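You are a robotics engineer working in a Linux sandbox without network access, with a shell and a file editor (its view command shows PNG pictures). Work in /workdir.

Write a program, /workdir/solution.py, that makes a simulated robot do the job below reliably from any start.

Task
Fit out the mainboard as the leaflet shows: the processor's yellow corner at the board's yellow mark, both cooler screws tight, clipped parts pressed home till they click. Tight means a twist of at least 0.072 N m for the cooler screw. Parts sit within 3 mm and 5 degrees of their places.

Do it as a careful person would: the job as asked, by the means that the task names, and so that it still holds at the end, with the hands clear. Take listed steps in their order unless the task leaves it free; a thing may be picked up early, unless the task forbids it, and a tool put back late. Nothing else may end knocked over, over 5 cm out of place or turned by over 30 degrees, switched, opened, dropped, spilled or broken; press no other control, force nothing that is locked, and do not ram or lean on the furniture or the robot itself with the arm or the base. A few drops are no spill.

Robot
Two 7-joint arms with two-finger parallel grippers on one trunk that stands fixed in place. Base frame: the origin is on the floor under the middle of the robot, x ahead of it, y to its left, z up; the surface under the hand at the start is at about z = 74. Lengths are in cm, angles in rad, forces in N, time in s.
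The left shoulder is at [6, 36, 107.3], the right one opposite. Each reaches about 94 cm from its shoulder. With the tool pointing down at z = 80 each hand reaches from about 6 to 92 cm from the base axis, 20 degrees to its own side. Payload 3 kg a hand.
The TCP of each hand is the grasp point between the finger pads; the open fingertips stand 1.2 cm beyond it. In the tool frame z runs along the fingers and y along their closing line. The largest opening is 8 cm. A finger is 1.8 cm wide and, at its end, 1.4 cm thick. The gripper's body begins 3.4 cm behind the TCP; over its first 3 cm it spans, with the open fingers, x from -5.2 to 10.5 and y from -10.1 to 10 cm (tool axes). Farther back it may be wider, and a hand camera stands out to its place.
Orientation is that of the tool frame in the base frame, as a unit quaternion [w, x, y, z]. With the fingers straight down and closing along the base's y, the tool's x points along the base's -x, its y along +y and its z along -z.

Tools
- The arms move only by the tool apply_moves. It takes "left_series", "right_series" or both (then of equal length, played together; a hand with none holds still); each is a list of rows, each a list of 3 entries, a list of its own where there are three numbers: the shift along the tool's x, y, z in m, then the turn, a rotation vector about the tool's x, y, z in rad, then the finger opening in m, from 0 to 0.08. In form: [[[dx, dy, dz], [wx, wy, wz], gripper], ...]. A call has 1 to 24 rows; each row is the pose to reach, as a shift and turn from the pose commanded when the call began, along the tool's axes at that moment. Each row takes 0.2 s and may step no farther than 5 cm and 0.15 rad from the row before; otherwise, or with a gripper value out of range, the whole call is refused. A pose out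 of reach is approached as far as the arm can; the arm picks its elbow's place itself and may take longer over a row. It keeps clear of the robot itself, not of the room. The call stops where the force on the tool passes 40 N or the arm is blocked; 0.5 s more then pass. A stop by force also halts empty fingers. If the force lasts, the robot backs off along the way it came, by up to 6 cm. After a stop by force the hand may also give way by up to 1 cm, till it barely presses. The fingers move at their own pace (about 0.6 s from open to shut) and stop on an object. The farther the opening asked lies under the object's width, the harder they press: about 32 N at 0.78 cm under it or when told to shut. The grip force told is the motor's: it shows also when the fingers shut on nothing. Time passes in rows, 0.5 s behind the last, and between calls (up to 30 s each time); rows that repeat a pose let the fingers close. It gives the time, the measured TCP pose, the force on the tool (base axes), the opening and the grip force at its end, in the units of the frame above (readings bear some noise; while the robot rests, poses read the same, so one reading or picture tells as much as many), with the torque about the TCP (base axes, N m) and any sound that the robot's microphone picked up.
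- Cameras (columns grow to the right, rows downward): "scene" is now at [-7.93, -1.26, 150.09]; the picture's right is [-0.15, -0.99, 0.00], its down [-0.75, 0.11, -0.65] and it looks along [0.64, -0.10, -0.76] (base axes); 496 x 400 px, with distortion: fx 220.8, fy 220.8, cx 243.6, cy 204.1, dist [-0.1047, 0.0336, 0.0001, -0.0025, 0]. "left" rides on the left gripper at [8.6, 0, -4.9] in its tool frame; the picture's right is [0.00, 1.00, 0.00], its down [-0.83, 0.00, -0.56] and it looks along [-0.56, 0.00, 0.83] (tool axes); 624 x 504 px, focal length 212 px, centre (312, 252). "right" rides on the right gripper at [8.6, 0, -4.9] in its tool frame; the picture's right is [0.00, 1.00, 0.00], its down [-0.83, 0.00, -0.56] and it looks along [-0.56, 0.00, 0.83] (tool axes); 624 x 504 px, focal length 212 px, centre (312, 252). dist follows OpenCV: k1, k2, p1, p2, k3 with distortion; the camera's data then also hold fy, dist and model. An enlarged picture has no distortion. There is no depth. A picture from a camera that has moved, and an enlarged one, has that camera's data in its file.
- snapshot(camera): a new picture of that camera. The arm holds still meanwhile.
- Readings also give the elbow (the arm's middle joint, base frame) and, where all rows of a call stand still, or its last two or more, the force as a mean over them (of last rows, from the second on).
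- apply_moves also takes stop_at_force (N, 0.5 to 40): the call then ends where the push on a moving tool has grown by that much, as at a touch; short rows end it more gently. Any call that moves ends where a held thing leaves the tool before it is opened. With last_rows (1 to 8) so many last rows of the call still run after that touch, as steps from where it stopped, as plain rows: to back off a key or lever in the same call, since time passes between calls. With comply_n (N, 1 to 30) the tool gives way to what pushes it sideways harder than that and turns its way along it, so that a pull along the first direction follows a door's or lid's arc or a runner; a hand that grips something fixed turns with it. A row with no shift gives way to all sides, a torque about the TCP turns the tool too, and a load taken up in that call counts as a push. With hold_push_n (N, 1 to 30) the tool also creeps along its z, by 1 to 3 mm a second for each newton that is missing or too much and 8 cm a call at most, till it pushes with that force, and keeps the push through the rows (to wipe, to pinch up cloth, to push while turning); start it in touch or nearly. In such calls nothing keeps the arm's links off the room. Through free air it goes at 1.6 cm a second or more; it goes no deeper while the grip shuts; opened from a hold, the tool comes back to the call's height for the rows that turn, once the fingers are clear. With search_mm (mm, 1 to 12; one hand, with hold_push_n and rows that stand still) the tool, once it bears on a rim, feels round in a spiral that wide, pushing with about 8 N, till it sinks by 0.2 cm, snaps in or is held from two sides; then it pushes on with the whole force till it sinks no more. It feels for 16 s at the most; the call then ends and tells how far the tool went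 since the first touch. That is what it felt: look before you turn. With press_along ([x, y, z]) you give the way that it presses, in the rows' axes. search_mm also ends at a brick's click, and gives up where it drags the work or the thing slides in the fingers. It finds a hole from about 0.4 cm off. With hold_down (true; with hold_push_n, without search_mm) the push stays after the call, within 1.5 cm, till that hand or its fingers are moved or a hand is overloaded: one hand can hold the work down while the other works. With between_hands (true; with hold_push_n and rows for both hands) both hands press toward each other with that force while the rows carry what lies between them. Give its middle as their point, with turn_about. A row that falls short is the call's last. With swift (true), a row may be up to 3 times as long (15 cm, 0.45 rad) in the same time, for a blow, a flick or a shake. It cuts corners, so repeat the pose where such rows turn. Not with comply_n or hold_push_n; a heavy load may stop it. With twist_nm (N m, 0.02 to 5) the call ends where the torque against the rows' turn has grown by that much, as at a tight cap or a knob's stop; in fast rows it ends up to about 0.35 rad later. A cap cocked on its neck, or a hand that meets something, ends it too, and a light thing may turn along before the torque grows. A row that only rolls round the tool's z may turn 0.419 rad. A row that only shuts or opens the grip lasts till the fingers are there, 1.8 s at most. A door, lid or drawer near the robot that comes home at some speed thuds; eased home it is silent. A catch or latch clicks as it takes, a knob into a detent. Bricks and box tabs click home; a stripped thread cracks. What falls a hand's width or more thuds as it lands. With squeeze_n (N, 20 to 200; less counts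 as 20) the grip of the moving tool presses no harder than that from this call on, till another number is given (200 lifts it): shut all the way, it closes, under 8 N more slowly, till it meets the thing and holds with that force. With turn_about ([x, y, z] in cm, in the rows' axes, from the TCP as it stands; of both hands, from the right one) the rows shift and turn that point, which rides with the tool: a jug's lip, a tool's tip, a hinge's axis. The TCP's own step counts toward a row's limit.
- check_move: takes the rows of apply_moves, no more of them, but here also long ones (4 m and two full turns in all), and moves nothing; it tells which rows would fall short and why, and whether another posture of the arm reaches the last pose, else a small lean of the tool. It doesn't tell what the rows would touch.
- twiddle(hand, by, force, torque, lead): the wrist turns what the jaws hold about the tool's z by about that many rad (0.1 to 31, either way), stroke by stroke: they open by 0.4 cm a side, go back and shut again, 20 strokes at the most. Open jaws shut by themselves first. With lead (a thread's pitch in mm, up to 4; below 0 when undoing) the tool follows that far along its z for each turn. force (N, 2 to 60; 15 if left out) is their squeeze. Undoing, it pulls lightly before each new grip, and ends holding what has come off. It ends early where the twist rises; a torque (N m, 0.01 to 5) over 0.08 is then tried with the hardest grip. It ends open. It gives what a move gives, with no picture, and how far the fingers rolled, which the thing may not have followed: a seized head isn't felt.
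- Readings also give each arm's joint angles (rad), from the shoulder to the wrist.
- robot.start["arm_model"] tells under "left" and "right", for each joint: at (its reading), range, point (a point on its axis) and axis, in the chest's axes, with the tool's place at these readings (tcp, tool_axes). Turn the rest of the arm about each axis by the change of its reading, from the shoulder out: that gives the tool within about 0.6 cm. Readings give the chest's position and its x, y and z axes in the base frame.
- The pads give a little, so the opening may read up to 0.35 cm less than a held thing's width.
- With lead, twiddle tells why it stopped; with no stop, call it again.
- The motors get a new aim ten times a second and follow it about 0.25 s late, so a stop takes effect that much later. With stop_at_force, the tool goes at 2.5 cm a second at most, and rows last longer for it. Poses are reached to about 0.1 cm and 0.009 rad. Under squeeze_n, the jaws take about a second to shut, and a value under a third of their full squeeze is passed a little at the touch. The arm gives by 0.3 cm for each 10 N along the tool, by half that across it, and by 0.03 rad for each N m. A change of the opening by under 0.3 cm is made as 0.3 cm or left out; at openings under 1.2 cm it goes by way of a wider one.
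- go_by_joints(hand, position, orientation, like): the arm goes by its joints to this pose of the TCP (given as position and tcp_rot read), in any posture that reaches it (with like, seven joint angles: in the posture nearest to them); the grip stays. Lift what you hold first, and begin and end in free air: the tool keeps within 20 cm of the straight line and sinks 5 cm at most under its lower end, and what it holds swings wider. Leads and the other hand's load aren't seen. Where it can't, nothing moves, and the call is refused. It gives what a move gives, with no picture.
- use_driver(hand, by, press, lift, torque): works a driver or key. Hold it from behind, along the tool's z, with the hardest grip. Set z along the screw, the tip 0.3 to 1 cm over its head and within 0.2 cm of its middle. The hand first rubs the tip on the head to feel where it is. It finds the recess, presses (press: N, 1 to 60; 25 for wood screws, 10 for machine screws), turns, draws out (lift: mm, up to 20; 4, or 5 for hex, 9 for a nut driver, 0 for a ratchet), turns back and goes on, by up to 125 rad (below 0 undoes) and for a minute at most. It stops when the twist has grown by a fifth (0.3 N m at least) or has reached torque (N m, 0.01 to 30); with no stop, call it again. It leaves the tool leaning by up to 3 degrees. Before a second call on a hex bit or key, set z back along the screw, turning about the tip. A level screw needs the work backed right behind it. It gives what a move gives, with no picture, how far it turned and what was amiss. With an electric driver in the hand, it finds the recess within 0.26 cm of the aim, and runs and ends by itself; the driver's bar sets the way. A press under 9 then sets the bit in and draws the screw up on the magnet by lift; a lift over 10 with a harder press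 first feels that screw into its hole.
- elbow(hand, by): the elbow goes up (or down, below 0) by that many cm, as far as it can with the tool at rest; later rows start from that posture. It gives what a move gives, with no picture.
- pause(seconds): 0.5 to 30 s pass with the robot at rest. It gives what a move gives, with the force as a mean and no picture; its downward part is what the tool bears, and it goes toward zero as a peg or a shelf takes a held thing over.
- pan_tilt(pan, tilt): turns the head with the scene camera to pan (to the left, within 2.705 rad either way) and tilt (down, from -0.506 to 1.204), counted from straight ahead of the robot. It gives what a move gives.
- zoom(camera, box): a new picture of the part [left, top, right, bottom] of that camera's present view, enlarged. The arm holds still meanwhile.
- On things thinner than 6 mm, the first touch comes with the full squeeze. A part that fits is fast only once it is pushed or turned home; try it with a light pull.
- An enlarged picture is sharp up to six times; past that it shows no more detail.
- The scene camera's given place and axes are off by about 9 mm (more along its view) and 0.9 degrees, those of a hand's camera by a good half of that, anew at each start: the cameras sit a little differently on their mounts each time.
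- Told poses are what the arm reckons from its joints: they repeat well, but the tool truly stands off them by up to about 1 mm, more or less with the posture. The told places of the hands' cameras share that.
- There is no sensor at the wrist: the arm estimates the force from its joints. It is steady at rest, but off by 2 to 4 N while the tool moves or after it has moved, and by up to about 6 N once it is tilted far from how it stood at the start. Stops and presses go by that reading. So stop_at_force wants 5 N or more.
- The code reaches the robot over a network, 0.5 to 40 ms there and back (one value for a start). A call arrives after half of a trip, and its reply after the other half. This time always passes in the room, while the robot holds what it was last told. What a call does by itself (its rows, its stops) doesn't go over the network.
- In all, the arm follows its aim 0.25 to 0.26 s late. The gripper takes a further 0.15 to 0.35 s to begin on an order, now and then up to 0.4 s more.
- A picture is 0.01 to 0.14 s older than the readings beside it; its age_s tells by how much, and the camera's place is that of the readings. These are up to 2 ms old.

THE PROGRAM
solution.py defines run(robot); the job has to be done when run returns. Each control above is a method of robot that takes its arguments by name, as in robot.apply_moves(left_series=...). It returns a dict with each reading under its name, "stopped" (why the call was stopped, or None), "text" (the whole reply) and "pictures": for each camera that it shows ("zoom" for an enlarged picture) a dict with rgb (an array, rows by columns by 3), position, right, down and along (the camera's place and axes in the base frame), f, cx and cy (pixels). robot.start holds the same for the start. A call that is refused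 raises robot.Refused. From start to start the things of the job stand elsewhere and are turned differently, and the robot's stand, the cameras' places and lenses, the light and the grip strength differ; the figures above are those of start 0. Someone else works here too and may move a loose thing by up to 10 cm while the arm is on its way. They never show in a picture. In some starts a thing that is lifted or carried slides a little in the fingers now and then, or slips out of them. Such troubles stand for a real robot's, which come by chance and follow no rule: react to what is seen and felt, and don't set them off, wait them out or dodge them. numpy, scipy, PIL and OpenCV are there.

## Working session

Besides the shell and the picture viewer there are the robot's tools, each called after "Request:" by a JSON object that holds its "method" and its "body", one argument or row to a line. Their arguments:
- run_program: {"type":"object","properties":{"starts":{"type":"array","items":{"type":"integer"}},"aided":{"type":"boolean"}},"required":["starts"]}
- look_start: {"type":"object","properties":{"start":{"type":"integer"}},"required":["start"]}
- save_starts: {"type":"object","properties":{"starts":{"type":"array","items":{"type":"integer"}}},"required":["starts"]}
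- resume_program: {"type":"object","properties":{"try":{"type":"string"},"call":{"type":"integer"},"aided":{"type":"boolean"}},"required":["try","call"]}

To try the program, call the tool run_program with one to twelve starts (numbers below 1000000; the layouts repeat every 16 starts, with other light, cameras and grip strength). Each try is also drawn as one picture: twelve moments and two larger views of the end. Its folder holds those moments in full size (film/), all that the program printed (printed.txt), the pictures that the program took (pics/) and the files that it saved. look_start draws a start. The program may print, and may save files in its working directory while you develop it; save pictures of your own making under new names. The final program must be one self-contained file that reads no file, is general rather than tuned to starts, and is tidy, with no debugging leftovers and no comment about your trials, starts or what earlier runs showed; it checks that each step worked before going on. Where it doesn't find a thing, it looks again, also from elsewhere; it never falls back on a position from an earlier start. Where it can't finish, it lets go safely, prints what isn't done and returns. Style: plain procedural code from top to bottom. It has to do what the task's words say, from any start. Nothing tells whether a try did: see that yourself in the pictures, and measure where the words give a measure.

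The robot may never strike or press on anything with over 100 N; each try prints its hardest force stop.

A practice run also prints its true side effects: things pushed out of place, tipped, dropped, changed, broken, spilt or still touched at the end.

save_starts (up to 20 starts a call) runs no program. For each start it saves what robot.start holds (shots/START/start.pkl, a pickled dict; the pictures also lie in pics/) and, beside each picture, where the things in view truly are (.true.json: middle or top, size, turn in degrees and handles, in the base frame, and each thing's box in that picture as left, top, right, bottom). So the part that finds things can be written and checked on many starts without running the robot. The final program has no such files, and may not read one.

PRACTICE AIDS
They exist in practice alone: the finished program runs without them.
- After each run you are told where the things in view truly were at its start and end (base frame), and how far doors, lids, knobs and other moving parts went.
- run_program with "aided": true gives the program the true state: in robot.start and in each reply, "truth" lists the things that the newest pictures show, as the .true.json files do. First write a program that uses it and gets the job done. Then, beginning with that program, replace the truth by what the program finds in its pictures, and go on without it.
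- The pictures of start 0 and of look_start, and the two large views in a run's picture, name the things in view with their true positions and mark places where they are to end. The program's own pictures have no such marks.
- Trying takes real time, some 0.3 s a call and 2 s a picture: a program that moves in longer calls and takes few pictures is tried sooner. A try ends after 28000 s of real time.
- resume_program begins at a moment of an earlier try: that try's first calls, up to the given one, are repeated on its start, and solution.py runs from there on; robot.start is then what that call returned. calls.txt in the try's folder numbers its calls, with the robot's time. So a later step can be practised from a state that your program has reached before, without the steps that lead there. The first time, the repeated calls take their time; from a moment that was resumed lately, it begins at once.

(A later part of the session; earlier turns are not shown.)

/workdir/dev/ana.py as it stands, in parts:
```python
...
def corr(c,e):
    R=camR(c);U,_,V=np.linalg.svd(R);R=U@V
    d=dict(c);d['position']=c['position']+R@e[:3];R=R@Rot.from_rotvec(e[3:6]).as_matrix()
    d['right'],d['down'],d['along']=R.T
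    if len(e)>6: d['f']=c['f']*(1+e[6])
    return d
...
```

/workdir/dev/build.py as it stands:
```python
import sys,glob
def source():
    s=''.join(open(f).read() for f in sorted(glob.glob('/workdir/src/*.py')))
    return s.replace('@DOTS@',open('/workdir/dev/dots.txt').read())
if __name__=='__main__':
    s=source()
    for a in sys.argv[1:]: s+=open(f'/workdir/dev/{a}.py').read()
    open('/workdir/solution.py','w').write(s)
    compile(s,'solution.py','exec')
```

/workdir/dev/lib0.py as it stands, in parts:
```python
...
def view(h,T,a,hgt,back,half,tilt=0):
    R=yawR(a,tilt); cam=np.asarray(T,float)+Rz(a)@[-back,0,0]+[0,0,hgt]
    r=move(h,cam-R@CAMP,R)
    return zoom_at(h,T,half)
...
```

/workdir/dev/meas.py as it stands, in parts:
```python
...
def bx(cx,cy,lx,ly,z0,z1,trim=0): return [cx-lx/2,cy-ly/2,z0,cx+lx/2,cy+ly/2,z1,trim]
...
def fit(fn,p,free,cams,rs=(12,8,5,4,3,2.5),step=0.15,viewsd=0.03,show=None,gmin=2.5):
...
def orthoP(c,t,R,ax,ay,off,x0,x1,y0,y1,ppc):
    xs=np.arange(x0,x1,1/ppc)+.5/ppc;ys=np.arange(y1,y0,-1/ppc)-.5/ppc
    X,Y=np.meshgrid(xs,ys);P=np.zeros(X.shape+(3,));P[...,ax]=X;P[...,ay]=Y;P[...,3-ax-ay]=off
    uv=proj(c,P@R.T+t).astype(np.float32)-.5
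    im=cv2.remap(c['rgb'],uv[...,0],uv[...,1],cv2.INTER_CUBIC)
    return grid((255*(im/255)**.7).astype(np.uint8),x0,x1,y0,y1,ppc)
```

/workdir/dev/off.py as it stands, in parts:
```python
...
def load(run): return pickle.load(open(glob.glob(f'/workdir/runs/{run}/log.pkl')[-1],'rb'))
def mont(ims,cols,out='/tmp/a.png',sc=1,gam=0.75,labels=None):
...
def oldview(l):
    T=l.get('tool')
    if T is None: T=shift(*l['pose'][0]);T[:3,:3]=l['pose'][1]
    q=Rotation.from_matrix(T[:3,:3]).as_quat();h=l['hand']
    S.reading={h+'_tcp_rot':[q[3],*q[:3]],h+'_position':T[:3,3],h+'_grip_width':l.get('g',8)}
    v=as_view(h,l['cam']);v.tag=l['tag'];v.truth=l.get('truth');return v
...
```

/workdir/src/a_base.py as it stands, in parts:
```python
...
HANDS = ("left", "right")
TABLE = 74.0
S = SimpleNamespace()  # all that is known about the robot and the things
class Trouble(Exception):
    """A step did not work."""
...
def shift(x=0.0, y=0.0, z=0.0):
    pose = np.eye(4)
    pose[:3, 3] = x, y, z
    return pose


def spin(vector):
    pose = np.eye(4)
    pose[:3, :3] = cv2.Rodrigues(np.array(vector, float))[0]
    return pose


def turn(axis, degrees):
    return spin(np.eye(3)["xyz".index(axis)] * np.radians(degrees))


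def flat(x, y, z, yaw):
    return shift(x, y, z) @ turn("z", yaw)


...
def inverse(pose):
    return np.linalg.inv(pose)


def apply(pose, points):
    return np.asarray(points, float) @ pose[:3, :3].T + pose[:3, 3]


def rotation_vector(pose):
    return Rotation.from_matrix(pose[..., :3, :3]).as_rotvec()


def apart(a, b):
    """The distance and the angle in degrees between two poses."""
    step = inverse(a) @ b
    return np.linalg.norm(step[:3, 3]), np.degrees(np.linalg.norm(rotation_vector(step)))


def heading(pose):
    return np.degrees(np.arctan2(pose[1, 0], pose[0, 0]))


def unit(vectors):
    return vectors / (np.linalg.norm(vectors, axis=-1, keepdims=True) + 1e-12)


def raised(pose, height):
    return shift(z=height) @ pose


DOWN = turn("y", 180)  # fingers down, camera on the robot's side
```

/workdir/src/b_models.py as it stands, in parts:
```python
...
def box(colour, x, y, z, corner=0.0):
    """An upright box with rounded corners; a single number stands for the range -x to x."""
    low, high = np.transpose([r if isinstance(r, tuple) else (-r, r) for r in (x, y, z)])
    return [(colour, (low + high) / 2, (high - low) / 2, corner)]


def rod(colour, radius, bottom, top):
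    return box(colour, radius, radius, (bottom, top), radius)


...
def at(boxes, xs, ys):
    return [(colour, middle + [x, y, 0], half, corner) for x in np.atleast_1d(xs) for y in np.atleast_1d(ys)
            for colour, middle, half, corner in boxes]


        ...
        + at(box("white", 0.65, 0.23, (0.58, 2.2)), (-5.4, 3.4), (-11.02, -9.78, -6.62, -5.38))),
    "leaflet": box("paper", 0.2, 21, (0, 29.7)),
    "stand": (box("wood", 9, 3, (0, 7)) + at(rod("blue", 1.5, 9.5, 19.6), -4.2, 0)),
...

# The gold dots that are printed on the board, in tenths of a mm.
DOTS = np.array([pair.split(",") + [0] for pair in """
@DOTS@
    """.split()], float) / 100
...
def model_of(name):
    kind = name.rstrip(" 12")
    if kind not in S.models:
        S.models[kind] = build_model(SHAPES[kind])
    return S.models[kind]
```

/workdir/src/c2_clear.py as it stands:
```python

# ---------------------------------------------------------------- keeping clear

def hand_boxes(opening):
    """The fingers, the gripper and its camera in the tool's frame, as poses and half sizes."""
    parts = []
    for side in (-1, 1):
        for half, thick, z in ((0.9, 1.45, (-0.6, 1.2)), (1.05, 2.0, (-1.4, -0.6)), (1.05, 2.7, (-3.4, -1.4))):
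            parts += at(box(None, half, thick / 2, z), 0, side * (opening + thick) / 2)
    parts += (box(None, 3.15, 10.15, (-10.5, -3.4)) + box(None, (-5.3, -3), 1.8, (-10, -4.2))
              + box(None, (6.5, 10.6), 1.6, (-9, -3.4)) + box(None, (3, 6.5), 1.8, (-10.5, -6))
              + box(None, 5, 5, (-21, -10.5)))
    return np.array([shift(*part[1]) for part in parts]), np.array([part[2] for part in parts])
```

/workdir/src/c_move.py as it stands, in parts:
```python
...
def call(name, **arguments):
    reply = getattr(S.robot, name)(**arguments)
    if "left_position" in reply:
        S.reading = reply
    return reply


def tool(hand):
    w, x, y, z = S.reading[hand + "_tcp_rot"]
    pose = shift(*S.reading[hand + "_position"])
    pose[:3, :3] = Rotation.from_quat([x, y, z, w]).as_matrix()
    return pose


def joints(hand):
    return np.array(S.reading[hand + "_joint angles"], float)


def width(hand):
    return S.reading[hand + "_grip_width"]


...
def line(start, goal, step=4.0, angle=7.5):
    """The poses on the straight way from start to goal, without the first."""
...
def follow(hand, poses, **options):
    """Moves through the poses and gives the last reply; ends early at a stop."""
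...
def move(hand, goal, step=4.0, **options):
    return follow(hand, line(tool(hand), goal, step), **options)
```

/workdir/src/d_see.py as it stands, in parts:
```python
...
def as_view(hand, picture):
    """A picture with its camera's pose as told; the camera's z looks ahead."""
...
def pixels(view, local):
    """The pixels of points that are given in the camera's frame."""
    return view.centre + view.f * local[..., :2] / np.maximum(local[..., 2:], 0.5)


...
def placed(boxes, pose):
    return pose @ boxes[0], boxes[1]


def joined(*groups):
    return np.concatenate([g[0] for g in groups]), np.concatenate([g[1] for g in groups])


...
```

View /tmp/a.png

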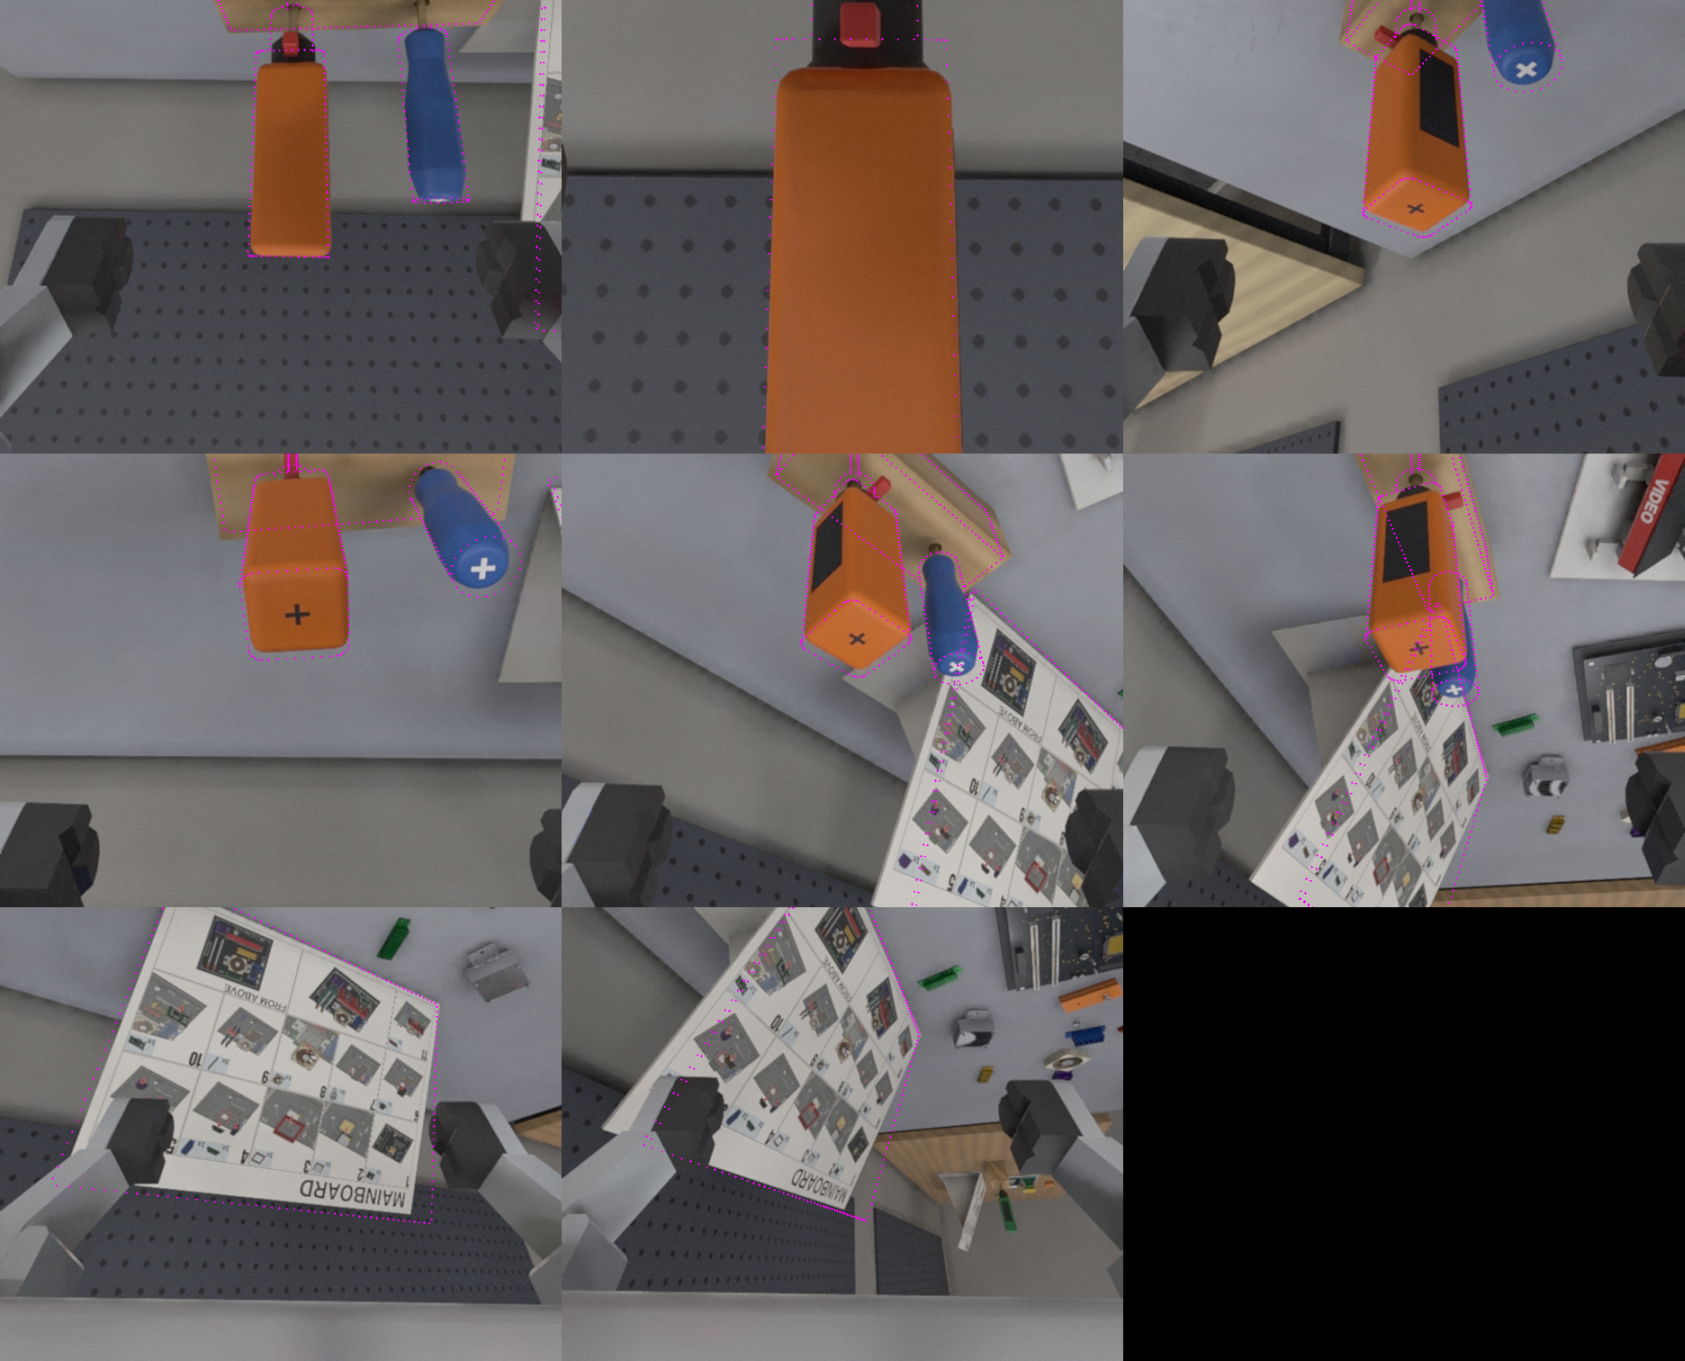

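```bash
cd /workdir/dev; cat > md.py <<'E'
exec(open('/workdir/dev/meas.py').read())
mt=pickle.load(open('m12.pkl','rb'));L=load('012_start5')
def cv(l):
    m=mt[l['hand']];return corr(l['cam'],np.r_[m[:3,3],Rot.from_matrix(m[:3,:3]).as_rotvec()])
V=[cv(l) for l in L if l['tag'] in('driver','leaf')]
def tri(*obs):
    A=0;b=0
    for k,u,v in obs:
        d=ray(V[k],[(u-561.6*(k%3))/.9,(v-453.6*(k//3))/.9]);d/=np.linalg.norm(d);M=np.eye(3)-np.outer(d,d);A=A+M;b=b+M@V[k]['position']
    return np.linalg.solve(A,b)
a=tri((6,439,1004),(7,920,1034));b=tri((6,411,1213),(7,845,1208));c=tri((7,603,1128),(5,1252,879));print(a,b,c,np.linalg.norm(b-a),np.linalg.norm(c-b),np.degrees(np.arctan2(b[0]-a[0],b[2]-a[2])))
sh=[]
q=fit(lambda p:([[0,-p['w']/2,0,p['t'],p['w']/2,p['h']]],[]),dict(X=83,Y=(b[1]+c[1])/2,Z=74.3,yaw=0,ry=np.degrees(np.arctan2(b[0]-a[0],b[2]-a[2])),w=np.linalg.norm(c-b),h=np.linalg.norm(b-a),t=.3),['X','Y','Z','yaw','ry','w','h'],V[4:],step=.6,rs=(10,8,5,4,3),show=sh)
q=fit(lambda p:([bx(0,0,p['a'],p['b'],0,p['h'],.5)],[]),dict(X=80.75,Y=-46.8,Z=74,yaw=-85,a=19,b=7,h=6.5),['X','Y','yaw','a','b','h'],[V[i] for i in(0,2,3,4,5)],step=.4,rs=(16,12,10,8,5,4,3),show=sh)
print('cross top',tri((2,1416,208),(3,297,614),(4,857,638),(5,1419,648)),'blue',tri((2,1526,69),(3,483,568),(4,957,666)))
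print('hole',tri((0,294,8),(2,1417,19),(5,1415,480)),'bar end',tri((0,291,43),(1,860,24),(2,1379,34),(4,886,483)))
R=Rz(-85);t=np.array([81.1,-51,74])
ims=[orthoP(V[0],t,R,0,2,-1.6,-5,5,5,24,40),orthoP(V[1],t,R,0,2,-1.6,-5,5,5,24,40),orthoP(V[0],t,R,0,2,0,-5,5,5,24,40),orthoP(V[5],t,R,1,2,2.0,-5,5,5,24,40)]
mont(ims,4,gam=1)
E
python3 md.py
```

```text
[82.734 10.918 74.159] [ 97.417  11.128 100.324] [ 98.55  -31.036 100.302] 30.003324964242125 42.17897087862322 29.299875506419987
{'X': 82.993, 'Y': -10.328, 'Z': 74.48, 'yaw': 1.237, 'ry': 29.714, 'w': 41.959, 'h': 30.012} med 0.31 off 0.008
{'X': 80.77, 'Y': -46.713, 'yaw': -84.829, 'a': 19.052, 'b': 7.095, 'h': 6.908} med 0.27 off 0.002
cross top [ 81.018 -51.003  96.466] blue [ 80.424 -42.737  93.479]
hole [ 81.197 -50.968  80.898] bar end [ 78.137 -51.185  84.884]
```

View /tmp/a.png

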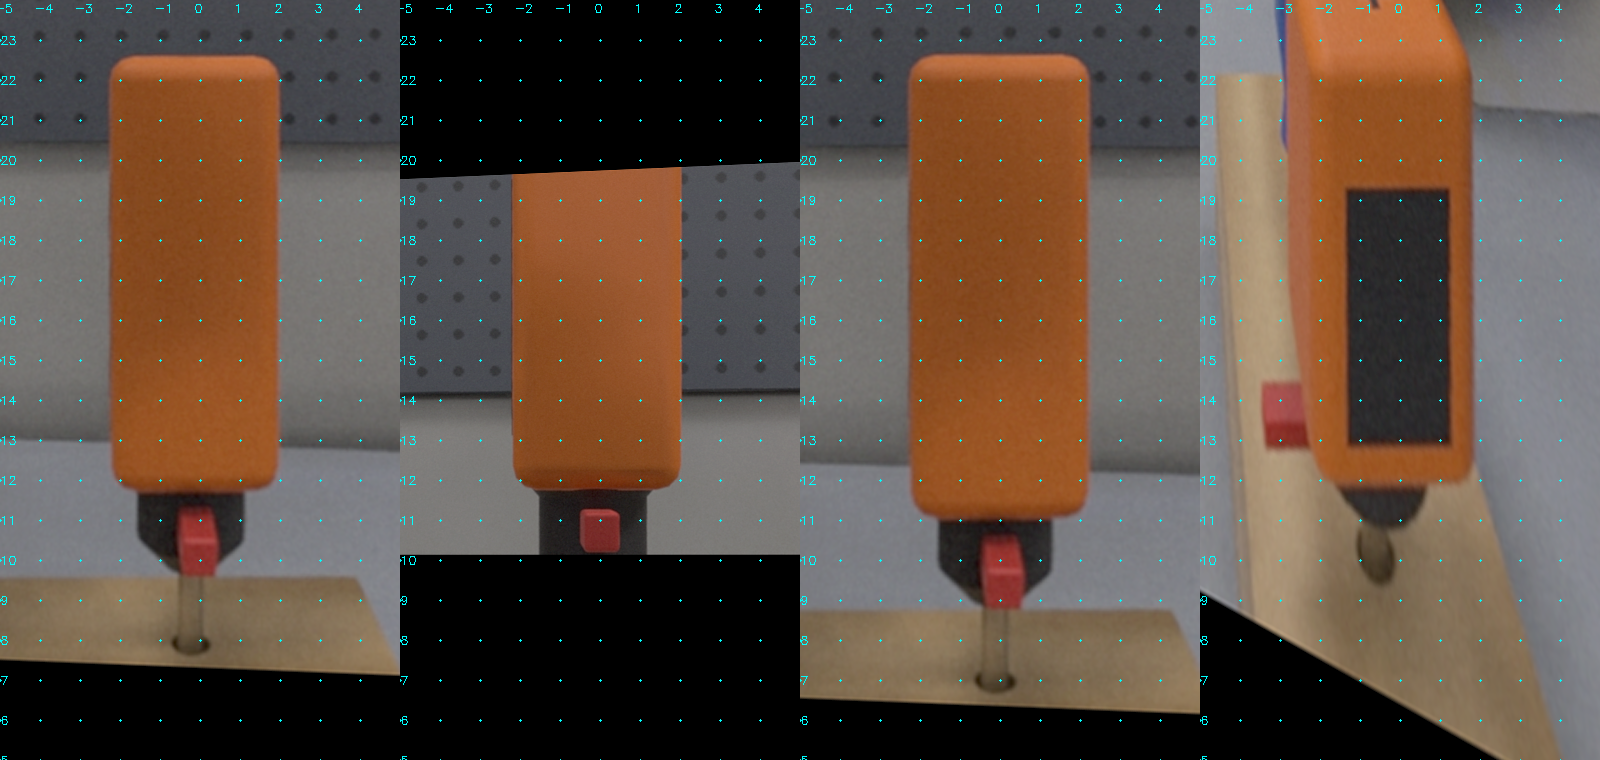

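```bash
cd /workdir; python3 - <<'E'
import re
p='src/b_models.py';s=open(p).read()
a=s.index('    "leaflet": box(');b=s.index('}\n\n# The gold dots')
s=s[:a]+'''    "leaflet": box("paper", (0, 0.3), 21, (0, 30)),
    "stand": box("wood", 9.5, 3.5, (0, 6.9), 0.4) + at(rod("blue", 1.35, 9.5, 19.4), -4.15, 0),
    "driver": (rod(None, 0.3, 0, 8.6) + rod("dark", 1.35, 9.3, 11.1) + box(None, 0.45, (-3, 2), (9.75, 10.65))
               + box("orange", 2.1, 2.1, (11.1, 21.8), 0.6) + at(box("dark", 0.02, 1.3, (12.3, 18.7)), (-2.1, 2.1), 0)),
'''+s[b:]
open(p,'w').write(s)
E
cat > src/c1_arm.py <<'E'

# ---------------------------------------------------------------- the arms

def forward(hand, angles):
    """For rows of joint angles: the tool's poses, and a point on each joint's axis, and the axes."""
    arm = S.arms[hand]
    poses, points, axes = np.tile(S.chest, (len(angles), 1, 1)), [], []
    for point, axis, angle in zip(np.array(arm["point"]), unit(np.array(arm["axis"])), (angles - arm["at"]).T):
        points.append(poses[:, :3, :3] @ point + poses[:, :3, 3])
        axes.append(poses[:, :3, :3] @ axis)
        joint = np.tile(np.eye(4), (len(angles), 1, 1))
        joint[:, :3, :3] = Rotation.from_rotvec(angle[:, None] * axis).as_matrix()
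        joint[:, :3, 3] = point - joint[:, :3, :3] @ point
        poses = poses @ joint
    end = shift(*arm["tcp"])
    end[:3, :3] = Rotation.from_matrix(np.transpose(arm["tool_axes"])).as_matrix()
    return poses @ end, np.stack(points, 1), np.stack(axes, 1)


def jacobian(poses, points, axes):
    return np.concatenate([np.cross(axes, poses[:, None, :3, 3] - points) / 50, axes], 2).transpose(0, 2, 1)
E
cat > dev/t2.py <<'E'
exec(open('/workdir/dev/off.py').read())
for run,st in (('007_start0',0),('012_start5',5),('008_start0',0)):
    s=pickle.load(open(f'/workdir/shots/{st}/start.pkl','rb'));S.arms=s['arm_model'];S.chest=shift(*s['chest position'])
    L=load(run)
    for l in L[::2]:
        h=l['hand'];q=np.array(l['q'])[None];P,pt,ax=forward(h,q);T=oldview(l).tool
        n=np.linalg.svd(jacobian(P,pt,ax)[0])[2][-1];n*=np.sign(n[2])
        mid=np.mean(S.arms[h]['range'],1)
        print(h[0],q[0].round(2),'err %.2f %.2f'%apart(P[0],T),'n.(q-at) %.2f  n.(q-mid) %.2f'%(n@(q[0]-S.arms[h]['at']),n@(q[0]-mid)),'elbow',pt[0,3].round())
E
python3 dev/t2.py | awk 'NR%2==0'
```

```text
l [ 0.57  0.71  0.16  1.59 -0.14  0.85  0.78] err 0.12 0.13 n.(q-at) 0.18  n.(q-mid) 0.38 elbow [ 28.  20. 126.]
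l [ 0.54  0.74  0.39  1.61 -0.34  0.87  0.01] err 0.10 0.09 n.(q-at) 0.28  n.(q-mid) 0.45 elbow [ 27.  20. 126.]
l [ 0.31  0.67  0.62  1.51 -0.42  1.09 -1.07] err 0.11 0.11 n.(q-at) 0.40  n.(q-mid) 0.51 elbow [ 28.  24. 128.]
l [ 0.3   0.84  0.56  1.5  -0.51  0.95 -1.08] err 0.11 0.08 n.(q-at) 0.40  n.(q-mid) 0.53 elbow [ 32.  23. 123.]
l [ 0.38  1.07  0.64  1.11 -0.61  1.14 -1.96] err 0.09 0.09 n.(q-at) 0.55  n.(q-mid) 0.64 elbow [ 33.  20. 117.]
l [ 0.22  1.18  0.09  0.73 -0.09  1.23  0.28] err 0.03 0.08 n.(q-at) 0.13  n.(q-mid) 0.30 elbow [ 37.  28. 112.]
l [ 0.18  0.68  0.09  1.68 -0.08  0.78  0.32] err 0.08 0.16 n.(q-at) 0.13  n.(q-mid) 0.36 elbow [ 32.  30. 127.]
l [-0.02  0.21  0.45  2.56 -0.24  0.39 -0.75] err 0.05 0.18 n.(q-at) 0.25  n.(q-mid) 0.35 elbow [ 20.  33. 137.]
l [-0.09  0.37  0.34  2.33 -0.27  0.48 -0.92] err 0.09 0.14 n.(q-at) 0.12  n.(q-mid) 0.29 elbow [ 25.  35. 134.]
l [ 0.19  0.33  0.4   2.41 -0.3   0.44 -0.55] err 0.10 0.11 n.(q-at) 0.10  n.(q-mid) 0.27 elbow [ 23.  30. 135.]
l [ 0.35  0.7  -0.01  1.66  0.01  0.78  0.86] err 0.08 0.04 n.(q-at) 0.09  n.(q-mid) 0.34 elbow [ 31.  27. 126.]
l [ 0.38  0.44 -0.    2.18  0.    0.52  0.89] err 0.11 0.08 n.(q-at) 0.09  n.(q-mid) 0.33 elbow [ 25.  28. 132.]
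r [ 0.24  0.26  0.14  2.03 -0.04  0.86  0.4 ] err 0.14 0.11 n.(q-at) 0.03  n.(q-mid) 0.14 elbow [ 21. -31. 136.]
r [-0.1   0.42 -0.02  1.94  0.01  0.78 -0.13] err 0.04 0.12 n.(q-at) -0.01  n.(q-mid) 0.20 elbow [ 26. -38. 133.]
r [-0.11  0.05 -0.04  2.52  0.01  0.56 -0.16] err 0.04 0.10 n.(q-at) 0.08  n.(q-mid) 0.08 elbow [ 16. -37. 138.]
r [-0.33  0.26  0.08  2.22 -0.03  0.67 -1.8 ] err 0.05 0.08 n.(q-at) -0.05  n.(q-mid) 0.09 elbow [ 21. -41. 136.]
r [ 0.29  0.38  0.17  2.02 -0.09  0.76  0.51] err 0.11 0.11 n.(q-at) 0.07  n.(q-mid) 0.27 elbow [ 24. -29. 134.]
r [-0.3   0.19  0.14  2.29  0.88  0.09 -1.03] err 0.06 0.06 n.(q-at) -0.21  n.(q-mid) 0.06 elbow [ 20. -39. 137.]
r [-0.26  0.5  -0.11  1.3   0.21  1.27 -1.18] err 0.01 0.14 n.(q-at) -0.31  n.(q-mid) -0.11 elbow [ 27. -43. 131.]
l [ 0.48  0.7   0.29  1.5  -0.22  0.98  0.83] err 0.08 0.11 n.(q-at) 0.27  n.(q-mid) 0.56 elbow [ 28.  22. 126.]
l [ 0.25  0.55  0.26  2.05 -0.25  0.57  0.67] err 0.08 0.16 n.(q-at) 0.28  n.(q-mid) 0.63 elbow [ 28.  28. 130.]
l [-0.08  0.61  0.64  2.1  -0.64  0.62 -1.09] err 0.02 0.05 n.(q-at) 0.27  n.(q-mid) 0.59 elbow [ 30.  33. 129.]
l [ 0.63  0.65  0.2   1.48 -0.14  1.04  0.86] err 0.08 0.22 n.(q-at) 0.18  n.(q-mid) 0.32 elbow [ 26.  20. 128.]
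l [-0.24  0.65  0.91  2.3   0.28 -0.08 -0.17] err 0.07 0.11 n.(q-at) 0.54  n.(q-mid) -0.24 elbow [ 30.  35. 129.]
l [ 1.15  0.58 -0.6   2.35 -0.65 -0.57 -0.3 ] err 0.04 0.04 n.(q-at) -0.88  n.(q-mid) -1.64 elbow [ 20.  17. 130.]
r [-0.09  0.38  0.18  1.99  0.53  1.07 -0.32] err 0.04 0.09 n.(q-at) -0.01  n.(q-mid) 0.17 elbow [ 25. -36. 134.]
r [-0.    0.15  0.42  2.3  -0.32  0.56 -2.31] err 0.09 0.21 n.(q-at) 0.05  n.(q-mid) 0.12 elbow [ 18. -33. 137.]
l [ 1.99  0.51 -0.92  2.4   2.2  -0.1  -1.08] err 0.07 0.14 n.(q-at) 2.01  n.(q-mid) 0.98 elbow [  4.  15. 132.]
r [ 0.95 -0.4  -0.86  2.52  0.85  0.94 -2.01] err 0.05 0.14 n.(q-at) -0.29  n.(q-mid) -0.73 elbow [  7. -46. 139.]
```

```bash
cd /workdir; cat >> src/c1_arm.py <<'E'


def side_of(hand):
    return 1 if hand == "left" else -1


def shoulder(hand):
    return apply(S.chest, S.arms[hand]["point"][0])


def outward(hand, point):
    """The direction from the shoulder to the point, in degrees."""
    x, y = (np.asarray(point)[..., :2] - shoulder(hand)[:2]).T
    return np.degrees(np.arctan2(y, x))


def yaw_of(poses):
    """The tool's turn about its own z, apart from its lean; 0 with the camera on the robot's side."""
    turned = poses[..., :3, :3] @ DOWN[:3, :3]
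    return np.degrees(np.arctan2(turned[..., 1, 0] - turned[..., 0, 1], turned[..., 0, 0] + turned[..., 1, 1]))


def postures(hand, goals):
    """Joint angles with the elbow up for each goal, and how far they are from their limits (below 0: too far)."""
    goals = np.asarray(goals)
    low, high = np.transpose(S.arms[hand]["range"])
    low[3] = 0.45  # the arm is fully stretched here
    bearing = np.radians(outward(hand, goals[:, :3, 3] - 20 * goals[:, :3, 2]))
    angles = np.tile([0, 0.5, 0, 1.8, 0, 0.9, 0.0], (len(goals), 1))
    angles[:, 0] = -side_of(hand) * bearing
    angles[:, 6] = side_of(hand) * (np.radians(yaw_of(goals)) - bearing)
    for _ in range(30):
        poses, points, axes = forward(hand, angles)
        miss = np.hstack([(goals - poses)[:, :3, 3] / 50, rotation_vector(goals @ inverse(poses))])
        slopes = np.delete(jacobian(poses, points, axes), 2, 2)
        step = np.linalg.solve(slopes.transpose(0, 2, 1) @ slopes + 2e-4 * np.eye(6),
                               slopes.transpose(0, 2, 1) @ miss[..., None])[..., 0]
        angles += np.insert(step * (0.4 / np.maximum(np.abs(step).max(1), 0.4))[:, None], 2, 0, 1)
        angles[:, :6] = angles[:, :6].clip(low[:6], high[:6])
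    centre = (low[6] + high[6]) / 2
    angles[:, 6] = (angles[:, 6] - centre + np.pi) % (2 * np.pi) + centre - np.pi
    room = np.minimum(angles - low, high - angles).min(1)
    room = np.minimum(room, np.maximum(angles[:, 5] - 0.02, 0.05))  # the wrist is awkward when it is straight
    return angles, np.minimum(room, 1) - 30 * np.maximum(np.linalg.norm(miss, axis=1) - 0.001, 0) - 0.01
E
cat >> src/c2_clear.py <<'E'


def boxes_of(name):
    return placed(model_of(name).boxes, S.things[name])


def obstacles(*left_out):
    held = [load[0] for load in S.held.values() if load]
    return joined(placed(hand_boxes(8), shift(z=-100)),
                  *[boxes_of(name) for name in S.things if name not in left_out and name not in held])


def gaps(poses, own, others, floor=TABLE):
    """For each pose, the least gap of the boxes that it carries to the others and the table, up to 3 cm."""
    moved = np.asarray(poses)[:, None] @ own[0]
    reach = (np.abs(moved[..., :3, :3]) @ own[1][..., None])[..., 0]
    least = np.minimum((moved[..., 2, 3] - reach[..., 2]).min(1) - floor, 3)
    other_reach = (np.abs(others[0][:, :3, :3]) @ others[1][..., None])[..., 0]
    near = np.ones(moved.shape[:2] + (len(other_reach),), bool)
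    for k in range(3):
        near &= np.abs(moved[..., k, 3, None] - others[0][:, k, 3]) < reach[..., k, None] + other_reach[:, k] + 3
    pairs = np.argwhere(near)
    for first in range(0, len(pairs), 20000):
        pose, mine, other = pairs[first:first + 20000].T
        a, b = moved[pose, mine, :3, :3].transpose(0, 2, 1), others[0][other, :3, :3].transpose(0, 2, 1)
        axes = unit(np.concatenate([a, b, np.cross(a[:, :, None], b[:, None]).reshape(-1, 9, 3)], 1))
        apart_ = np.abs(axes @ (moved[pose, mine, :3, 3] - others[0][other, :3, 3])[..., None])
        apart_ -= np.abs(axes @ a.transpose(0, 2, 1)) @ own[1][mine, :, None]
        apart_ -= np.abs(axes @ b.transpose(0, 2, 1)) @ others[1][other, :, None]
        apart_[np.linalg.norm(axes, axis=2) < 0.5] = -np.inf
        np.minimum.at(least, pose, apart_.max((1, 2)))
    return least


def arm_gaps(hand, angles):
    """The least gap of the wrist and the forearm to the things."""
    points = forward(hand, angles)[1]
    cube = (np.eye(4)[None], np.full((1, 3), 6.5))
    places = [shift(*(p[5] + share * (p[3] - p[5]))) for p in points for share in (0, 0.3, 0.6)]
    return gaps(places, cube, obstacles()).reshape(-1, 3).min(1)


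def carried(hand):
    """The boxes of the hand and of what it holds, in the tool's frame."""
    boxes = hand_boxes(S.opening[hand] if not S.held[hand] else width(hand))
    if S.held[hand]:
        name, grip = S.held[hand]
        boxes = joined(boxes, placed((shift(*model_of(name).middle)[None], model_of(name).half[None]), grip))
    return boxes
E
cat >> src/c_move.py <<'E'


def sweep(start, goal, extra, step=4.0, angle=7.0):
    """The poses on a straight way on which yaw and lean change evenly, with extra degrees of yaw."""
    yaws = np.array([yaw_of(start), yaw_of(goal)])
    leans = [rotation_vector(pose @ inverse(turn("z", yaw) @ DOWN)) for pose, yaw in zip((start, goal), yaws)]
    change = (yaws[1] - yaws[0] + 180) % 360 - 180 + extra
    way = goal[:3, 3] - start[:3, 3]
    turning = abs(change) + np.degrees(np.linalg.norm(leans[1] - leans[0]))
    count = max(1, int(np.ceil(max(np.linalg.norm(way) / step, turning / angle))))
    return [shift(*(start[:3, 3] + k * way)) @ spin(leans[0] + k * (leans[1] - leans[0]))
            @ turn("z", yaws[0] + k * change) @ DOWN for k in np.arange(1, count + 1) / count]


def lifted(hand, pose, height):
    """The pose at this height, drawn in toward the shoulder if it is far out."""
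    way = pose[:3, 3] - 20 * pose[:3, 2] - shoulder(hand)
    back = min(max(np.hypot(*way[:2]) - 70, 0), 0.7 * (height - pose[2, 3]))
    return shift(*-back * unit(way[:2]), height - pose[2, 3]) @ pose


def route(hand, start, goal, others):
    """The lowest way to the goal that the arm can go and that keeps clear; None if there is none."""
    own = carried(hand)
    ends = gaps([start, goal], own, others)
    base = max(start[2, 3], goal[2, 3])
    ready = shift(55, 22 * side_of(hand)) @ DOWN
    for detour in (False, True):
        for height in [base + rise for rise in (0, 3, 7, 12, 19, 28) if base + rise < 116]:
            first, last = lifted(hand, start, height), lifted(hand, goal, height)
            via = [raised(ready, max(height, 92))] if detour else []
            for extra in (0, 360, -360):
                way = line(start, first) if height > start[2, 3] else []
                for a, b in zip([first] + via, via + [last]):
                    way += sweep(a, b, extra if b is last else 0)
                way += line(last, goal) if height > goal[2, 3] else []
                if len(way) > 110:
                    continue
                fine = np.array([p for a, b in zip([start] + way, way) for p in line(a, b, 1.5, 4)])
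                leeway = [end + 0.3 * np.linalg.norm(fine[:, :3, 3] - pose[:3, 3], axis=1) - 0.15
                          for end, pose in zip(ends, (start, goal))]
                if (gaps(fine, own, others) < np.minimum(np.min(leeway, 0), 1.5)).any():
                    continue
                angles, room = postures(hand, [start] + way)
                angles[0, 6] = joints(hand)[6] if abs(angles[0, 6] - joints(hand)[6]) > 3 else angles[0, 6]
                if (room[2:] > -0.02).all() and np.abs(np.diff(angles[:, 6])).max() < 2.5 \
                        and (arm_gaps(hand, angles) > 0).all():
                    return way
    return None


def unwind(hand):
    """Brings the arm back to its elbow-up posture, with the tool where it is."""
    angles, room = postures(hand, [tool(hand)])
    if np.abs(angles[0] - joints(hand)).max() > 0.35 and room[0] > 0:
        call("elbow", hand=hand, by=20)


def travel(hand, goal):
    """Takes the hand to the goal round all that is in the way."""
    other = HANDS[hand == "left"]
    others = joined(obstacles(), placed(carried(other), tool(other)))
    for _ in range(3):
        unwind(hand)
        way = route(hand, tool(hand), goal, others)
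        if way is None:
            raise Trouble(f"the {hand} hand has no clear way")
        reply = follow(hand, way)
        distance, angle = apart(tool(hand), goal)
        if distance < 0.5 and angle < 1.5:
            return
        print("TRAVEL short", distance, angle, reply["stopped"], joints(hand))
    raise Trouble(f"the {hand} hand does not get there")


def settle(hand, goal, within_=0.03):
    """Moves to a goal nearby and corrects what is left."""
    for _ in range(4):
        reply = move(hand, goal, 2.0)
        distance, angle = apart(tool(hand), goal)
        if reply["stopped"] or (distance < within_ and angle < 0.3):
            break
    return reply


def set_fingers(hand, opening, **options):
    S.opening[hand] = float(np.clip(opening, 0, 8))
    return follow(hand, [tool(hand)], **options)


def park(hand):
    goal = shift(40, 46 * side_of(hand), 106) @ DOWN
    if apart(tool(hand), goal)[0] > 3:
        travel(hand, goal)
E
cat > src/e_look.py <<'E'

# ---------------------------------------------------------------- looking

def lens(hand):
    """The camera's pose in the tool's frame."""
    return S.lens[hand] @ S.mount[hand]


def photograph(hand, target, half):
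    """An enlarged picture that shows half cm all round the target."""
    plain = S.plain[hand]
    size = np.array(plain.rgb.shape[1::-1])
    local = apply(inverse(tool(hand) @ lens(hand)), target)
    span = size * np.clip(half * plain.f * np.linalg.norm(local) / max(local[2], 1) ** 2 / size[1], 1 / 14, 0.499)
    middle = np.clip(pixels(plain, local), span, size - span)
    reply = call("zoom", camera=hand, box=np.round(np.append(middle - span, middle + span)).astype(int).tolist())
    return as_view(hand, reply["pictures"]["zoom"])


def view_pose(hand, target, distance, yaw, lean, ahead):
    """The tool's pose whose camera sees the target from this distance, ahead degrees off the tool's z."""
    rotation = turn("z", yaw) @ turn("y", -lean) @ DOWN
    eye = target - distance * apply(rotation @ turn("y", -ahead), [0, 0, 1])
    return shift(*(eye - apply(rotation, lens(hand)[:3, 3]))) @ rotation


def go_and_look(hand, target, distance, half, around=0, lean=0):
    """Looks at the target from a place that is in reach, turned by about around degrees from the usual one."""
    options = [(abs(more) / 40 + abs(leaning - lean) / 20 + abs(ahead - 18) / 18 + 4 * (farther - 1),
                view_pose(hand, target, distance * farther, outward(hand, target) + around + more, leaning, ahead))
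               for more in (0, -25, 25, -50, 50, -80, 80) for leaning in {lean, 0, 15, 30}
               for ahead in (4, 18, 32) for farther in (1, 1.3, 1.7)]
    poses = np.array([pose for _, pose in sorted(options, key=lambda option: option[0])])
    angles, room = postures(hand, poses)
    fine = (room > 0.15) & (gaps(poses, carried(hand), obstacles()) > 2) & (arm_gaps(hand, angles) > 1)
    for pose in poses[fine][:4]:
        try:
            travel(hand, pose)
            return photograph(hand, target, half)
        except Trouble:
            continue
    raise Trouble(f"the {hand} camera cannot be brought near")


def start_up(robot):
    S.robot, S.reading, S.models, S.things = robot, robot.start, {}, {}
    S.random = np.random.default_rng(0)
    S.arms, S.chest = robot.start["arm_model"], shift(*robot.start["chest position"])
    S.chest[:3, :3] = np.transpose(robot.start["chest axes"])
    S.opening, S.held = dict.fromkeys(HANDS, 8.0), dict.fromkeys(HANDS)
    S.mount = {hand: np.eye(4) for hand in HANDS}
    S.balance = {hand: np.ones(3, np.float32) for hand in HANDS}
    S.plain = {hand: as_view(hand, robot.start["pictures"][hand]) for hand in HANDS}
    S.lens = {hand: inverse(view.tool) @ view.told for hand, view in S.plain.items()}
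E
cat > dev/hooks.py <<'E'

# ---- dev hooks
import pickle as _pk, time as _tm
np.set_printoptions(precision=3, suppress=True, linewidth=170)
LOG = []
def dump(name='log.pkl'): _pk.dump(LOG, open(name, 'wb'))
def truth(name, r=None):
    T = (r or S.robot.start)['truth']; T = T['things'] if isinstance(T, dict) else T
    return [t for t in T if t['name'].startswith(name)]
def show(p): return '(%.2f %.2f %.2f y%.1f t%.1f)'%(*p[:3,3],heading(p),np.degrees(np.arccos(min(1,p[2,2]))))
def keep(tag,v,**kw):
    d=dict(vars(v));d['maps']=None;LOG.append(dict(tag=tag,view=d,mount=dict(S.mount),balance=dict(S.balance),things=dict(S.things),held=dict(S.held),**kw));return v
def brief(r):
    return '|'.join(l for l in r['text'].split('\n') if not any(k in l for k in ('_tcp_rot','joint angles','elbow:','chest','head pan')) and not l.startswith(getattr(S,'skip','zzz')))
E
cat > dev/t3.py <<'E'
exec(open('/workdir/dev/off.py').read())
s=pickle.load(open(f'/workdir/shots/5/start.pkl','rb'));start_up(SimpleNamespace(start=s))
for h in HANDS:
    V=[l for l in load('012_start5') if l['hand']==h]
    t=time.time();a,room=postures(h,[l['tool'] for l in V]);print(time.time()-t)
    for l,q,r in list(zip(V,a,room))[::2]: print(q.round(2),l['q'].round(2),r.round(2))
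    for z in (75,85,97,105):
        P=[shift(6+r,36*side_of(h),z)@DOWN for r in np.arange(15,90,.5)];a,room=postures(h,P);print(z,np.arange(15,90,.5)[room>0][[0,-1]],np.arange(15,90,.5)[room>0.15][[0,-1]])
S.things=dict(board=flat(55.7,-10.1,75.6,4),leaflet=flat(83,-10.5,74.4,0)@turn('y',30))
t=time.time();w=route('left',tool('left'),flat(55,-10,80,170)@DOWN,obstacles());print(len(w),time.time()-t,[round(float(yaw_of(p))) for p in w[::3]])
E
python3 dev/t3.py
```

```text
0.010795354843139648
[ 0.7   0.68  0.    1.5  -0.    0.97  0.71] [ 0.48  0.7   0.29  1.5  -0.22  0.98  0.83] 0.94
[ 0.81  0.6   0.    1.64 -0.    0.9  -1.28] [ 0.26  0.73  0.69  1.61 -0.53  0.98 -0.98] 0.87
[ 0.51  0.53  0.    2.05 -0.    0.56  0.51] [ 0.25  0.55  0.26  2.05 -0.25  0.57  0.67] 0.53
[ 0.56  0.53  0.    2.05 -0.01  0.56 -0.48] [ 0.09  0.59  0.46  2.04 -0.45  0.61 -0.19] 0.53
[ 0.58  0.48  0.    2.14 -0.01  0.52 -1.51] [-0.08  0.61  0.64  2.1  -0.64  0.62 -1.09] 0.49
[ 0.48  0.48  0.    2.15 -0.01  0.51  1.86] [-0.75  1.45  1.4   2.04 -1.54  1.37 -3.64] 0.21
75 [27.5 79.5] [45.5 79.5]
85 [30.5 80.5] [35.5 80.5]
97 [28. 80.] [33.5 79.5]
105 [20.5 78. ] [28. 78.]
0.009836435317993164
[ 0.45  0.37  0.    2.02 -0.01  0.76  0.45] [ 0.29  0.38  0.17  2.02 -0.09  0.76  0.51] 0.73
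[ 0.56  0.27  0.    2.18 -0.01  0.69 -1.52] [-0.    0.32  0.57  2.17 -0.27  0.72 -1.34] 0.66
[-0.16  0.19  0.    2.28  0.95  0.11 -1.08] [-0.3   0.19  0.14  2.29  0.88  0.09 -1.03] 0.08
[-0.05  0.32  0.    1.68 -0.15  1.03  0.89] [ 0.29  0.34 -0.39  1.69  0.    1.02  0.8 ] 0.99
[-0.33  0.5   0.    1.3   0.16  1.27 -1.16] [-0.26  0.5  -0.11  1.3   0.21  1.27 -1.18] 0.84
[ 0.16  0.17  0.    1.99  0.15  0.74 -0.47] [-0.02  0.17  0.18  1.99  0.1   0.74 -0.44] 0.71
75 [27.  79.5] [45.5 79.5]
85 [30.5 80.5] [35.5 80.5]
97 [28. 80.] [33.5 79.5]
105 [20.5 78. ] [28. 78.]
35 0.6545376777648926 [-7, -27, -48, -68, -88, -109, -129, -149, -170, 170, 170, 170]
```

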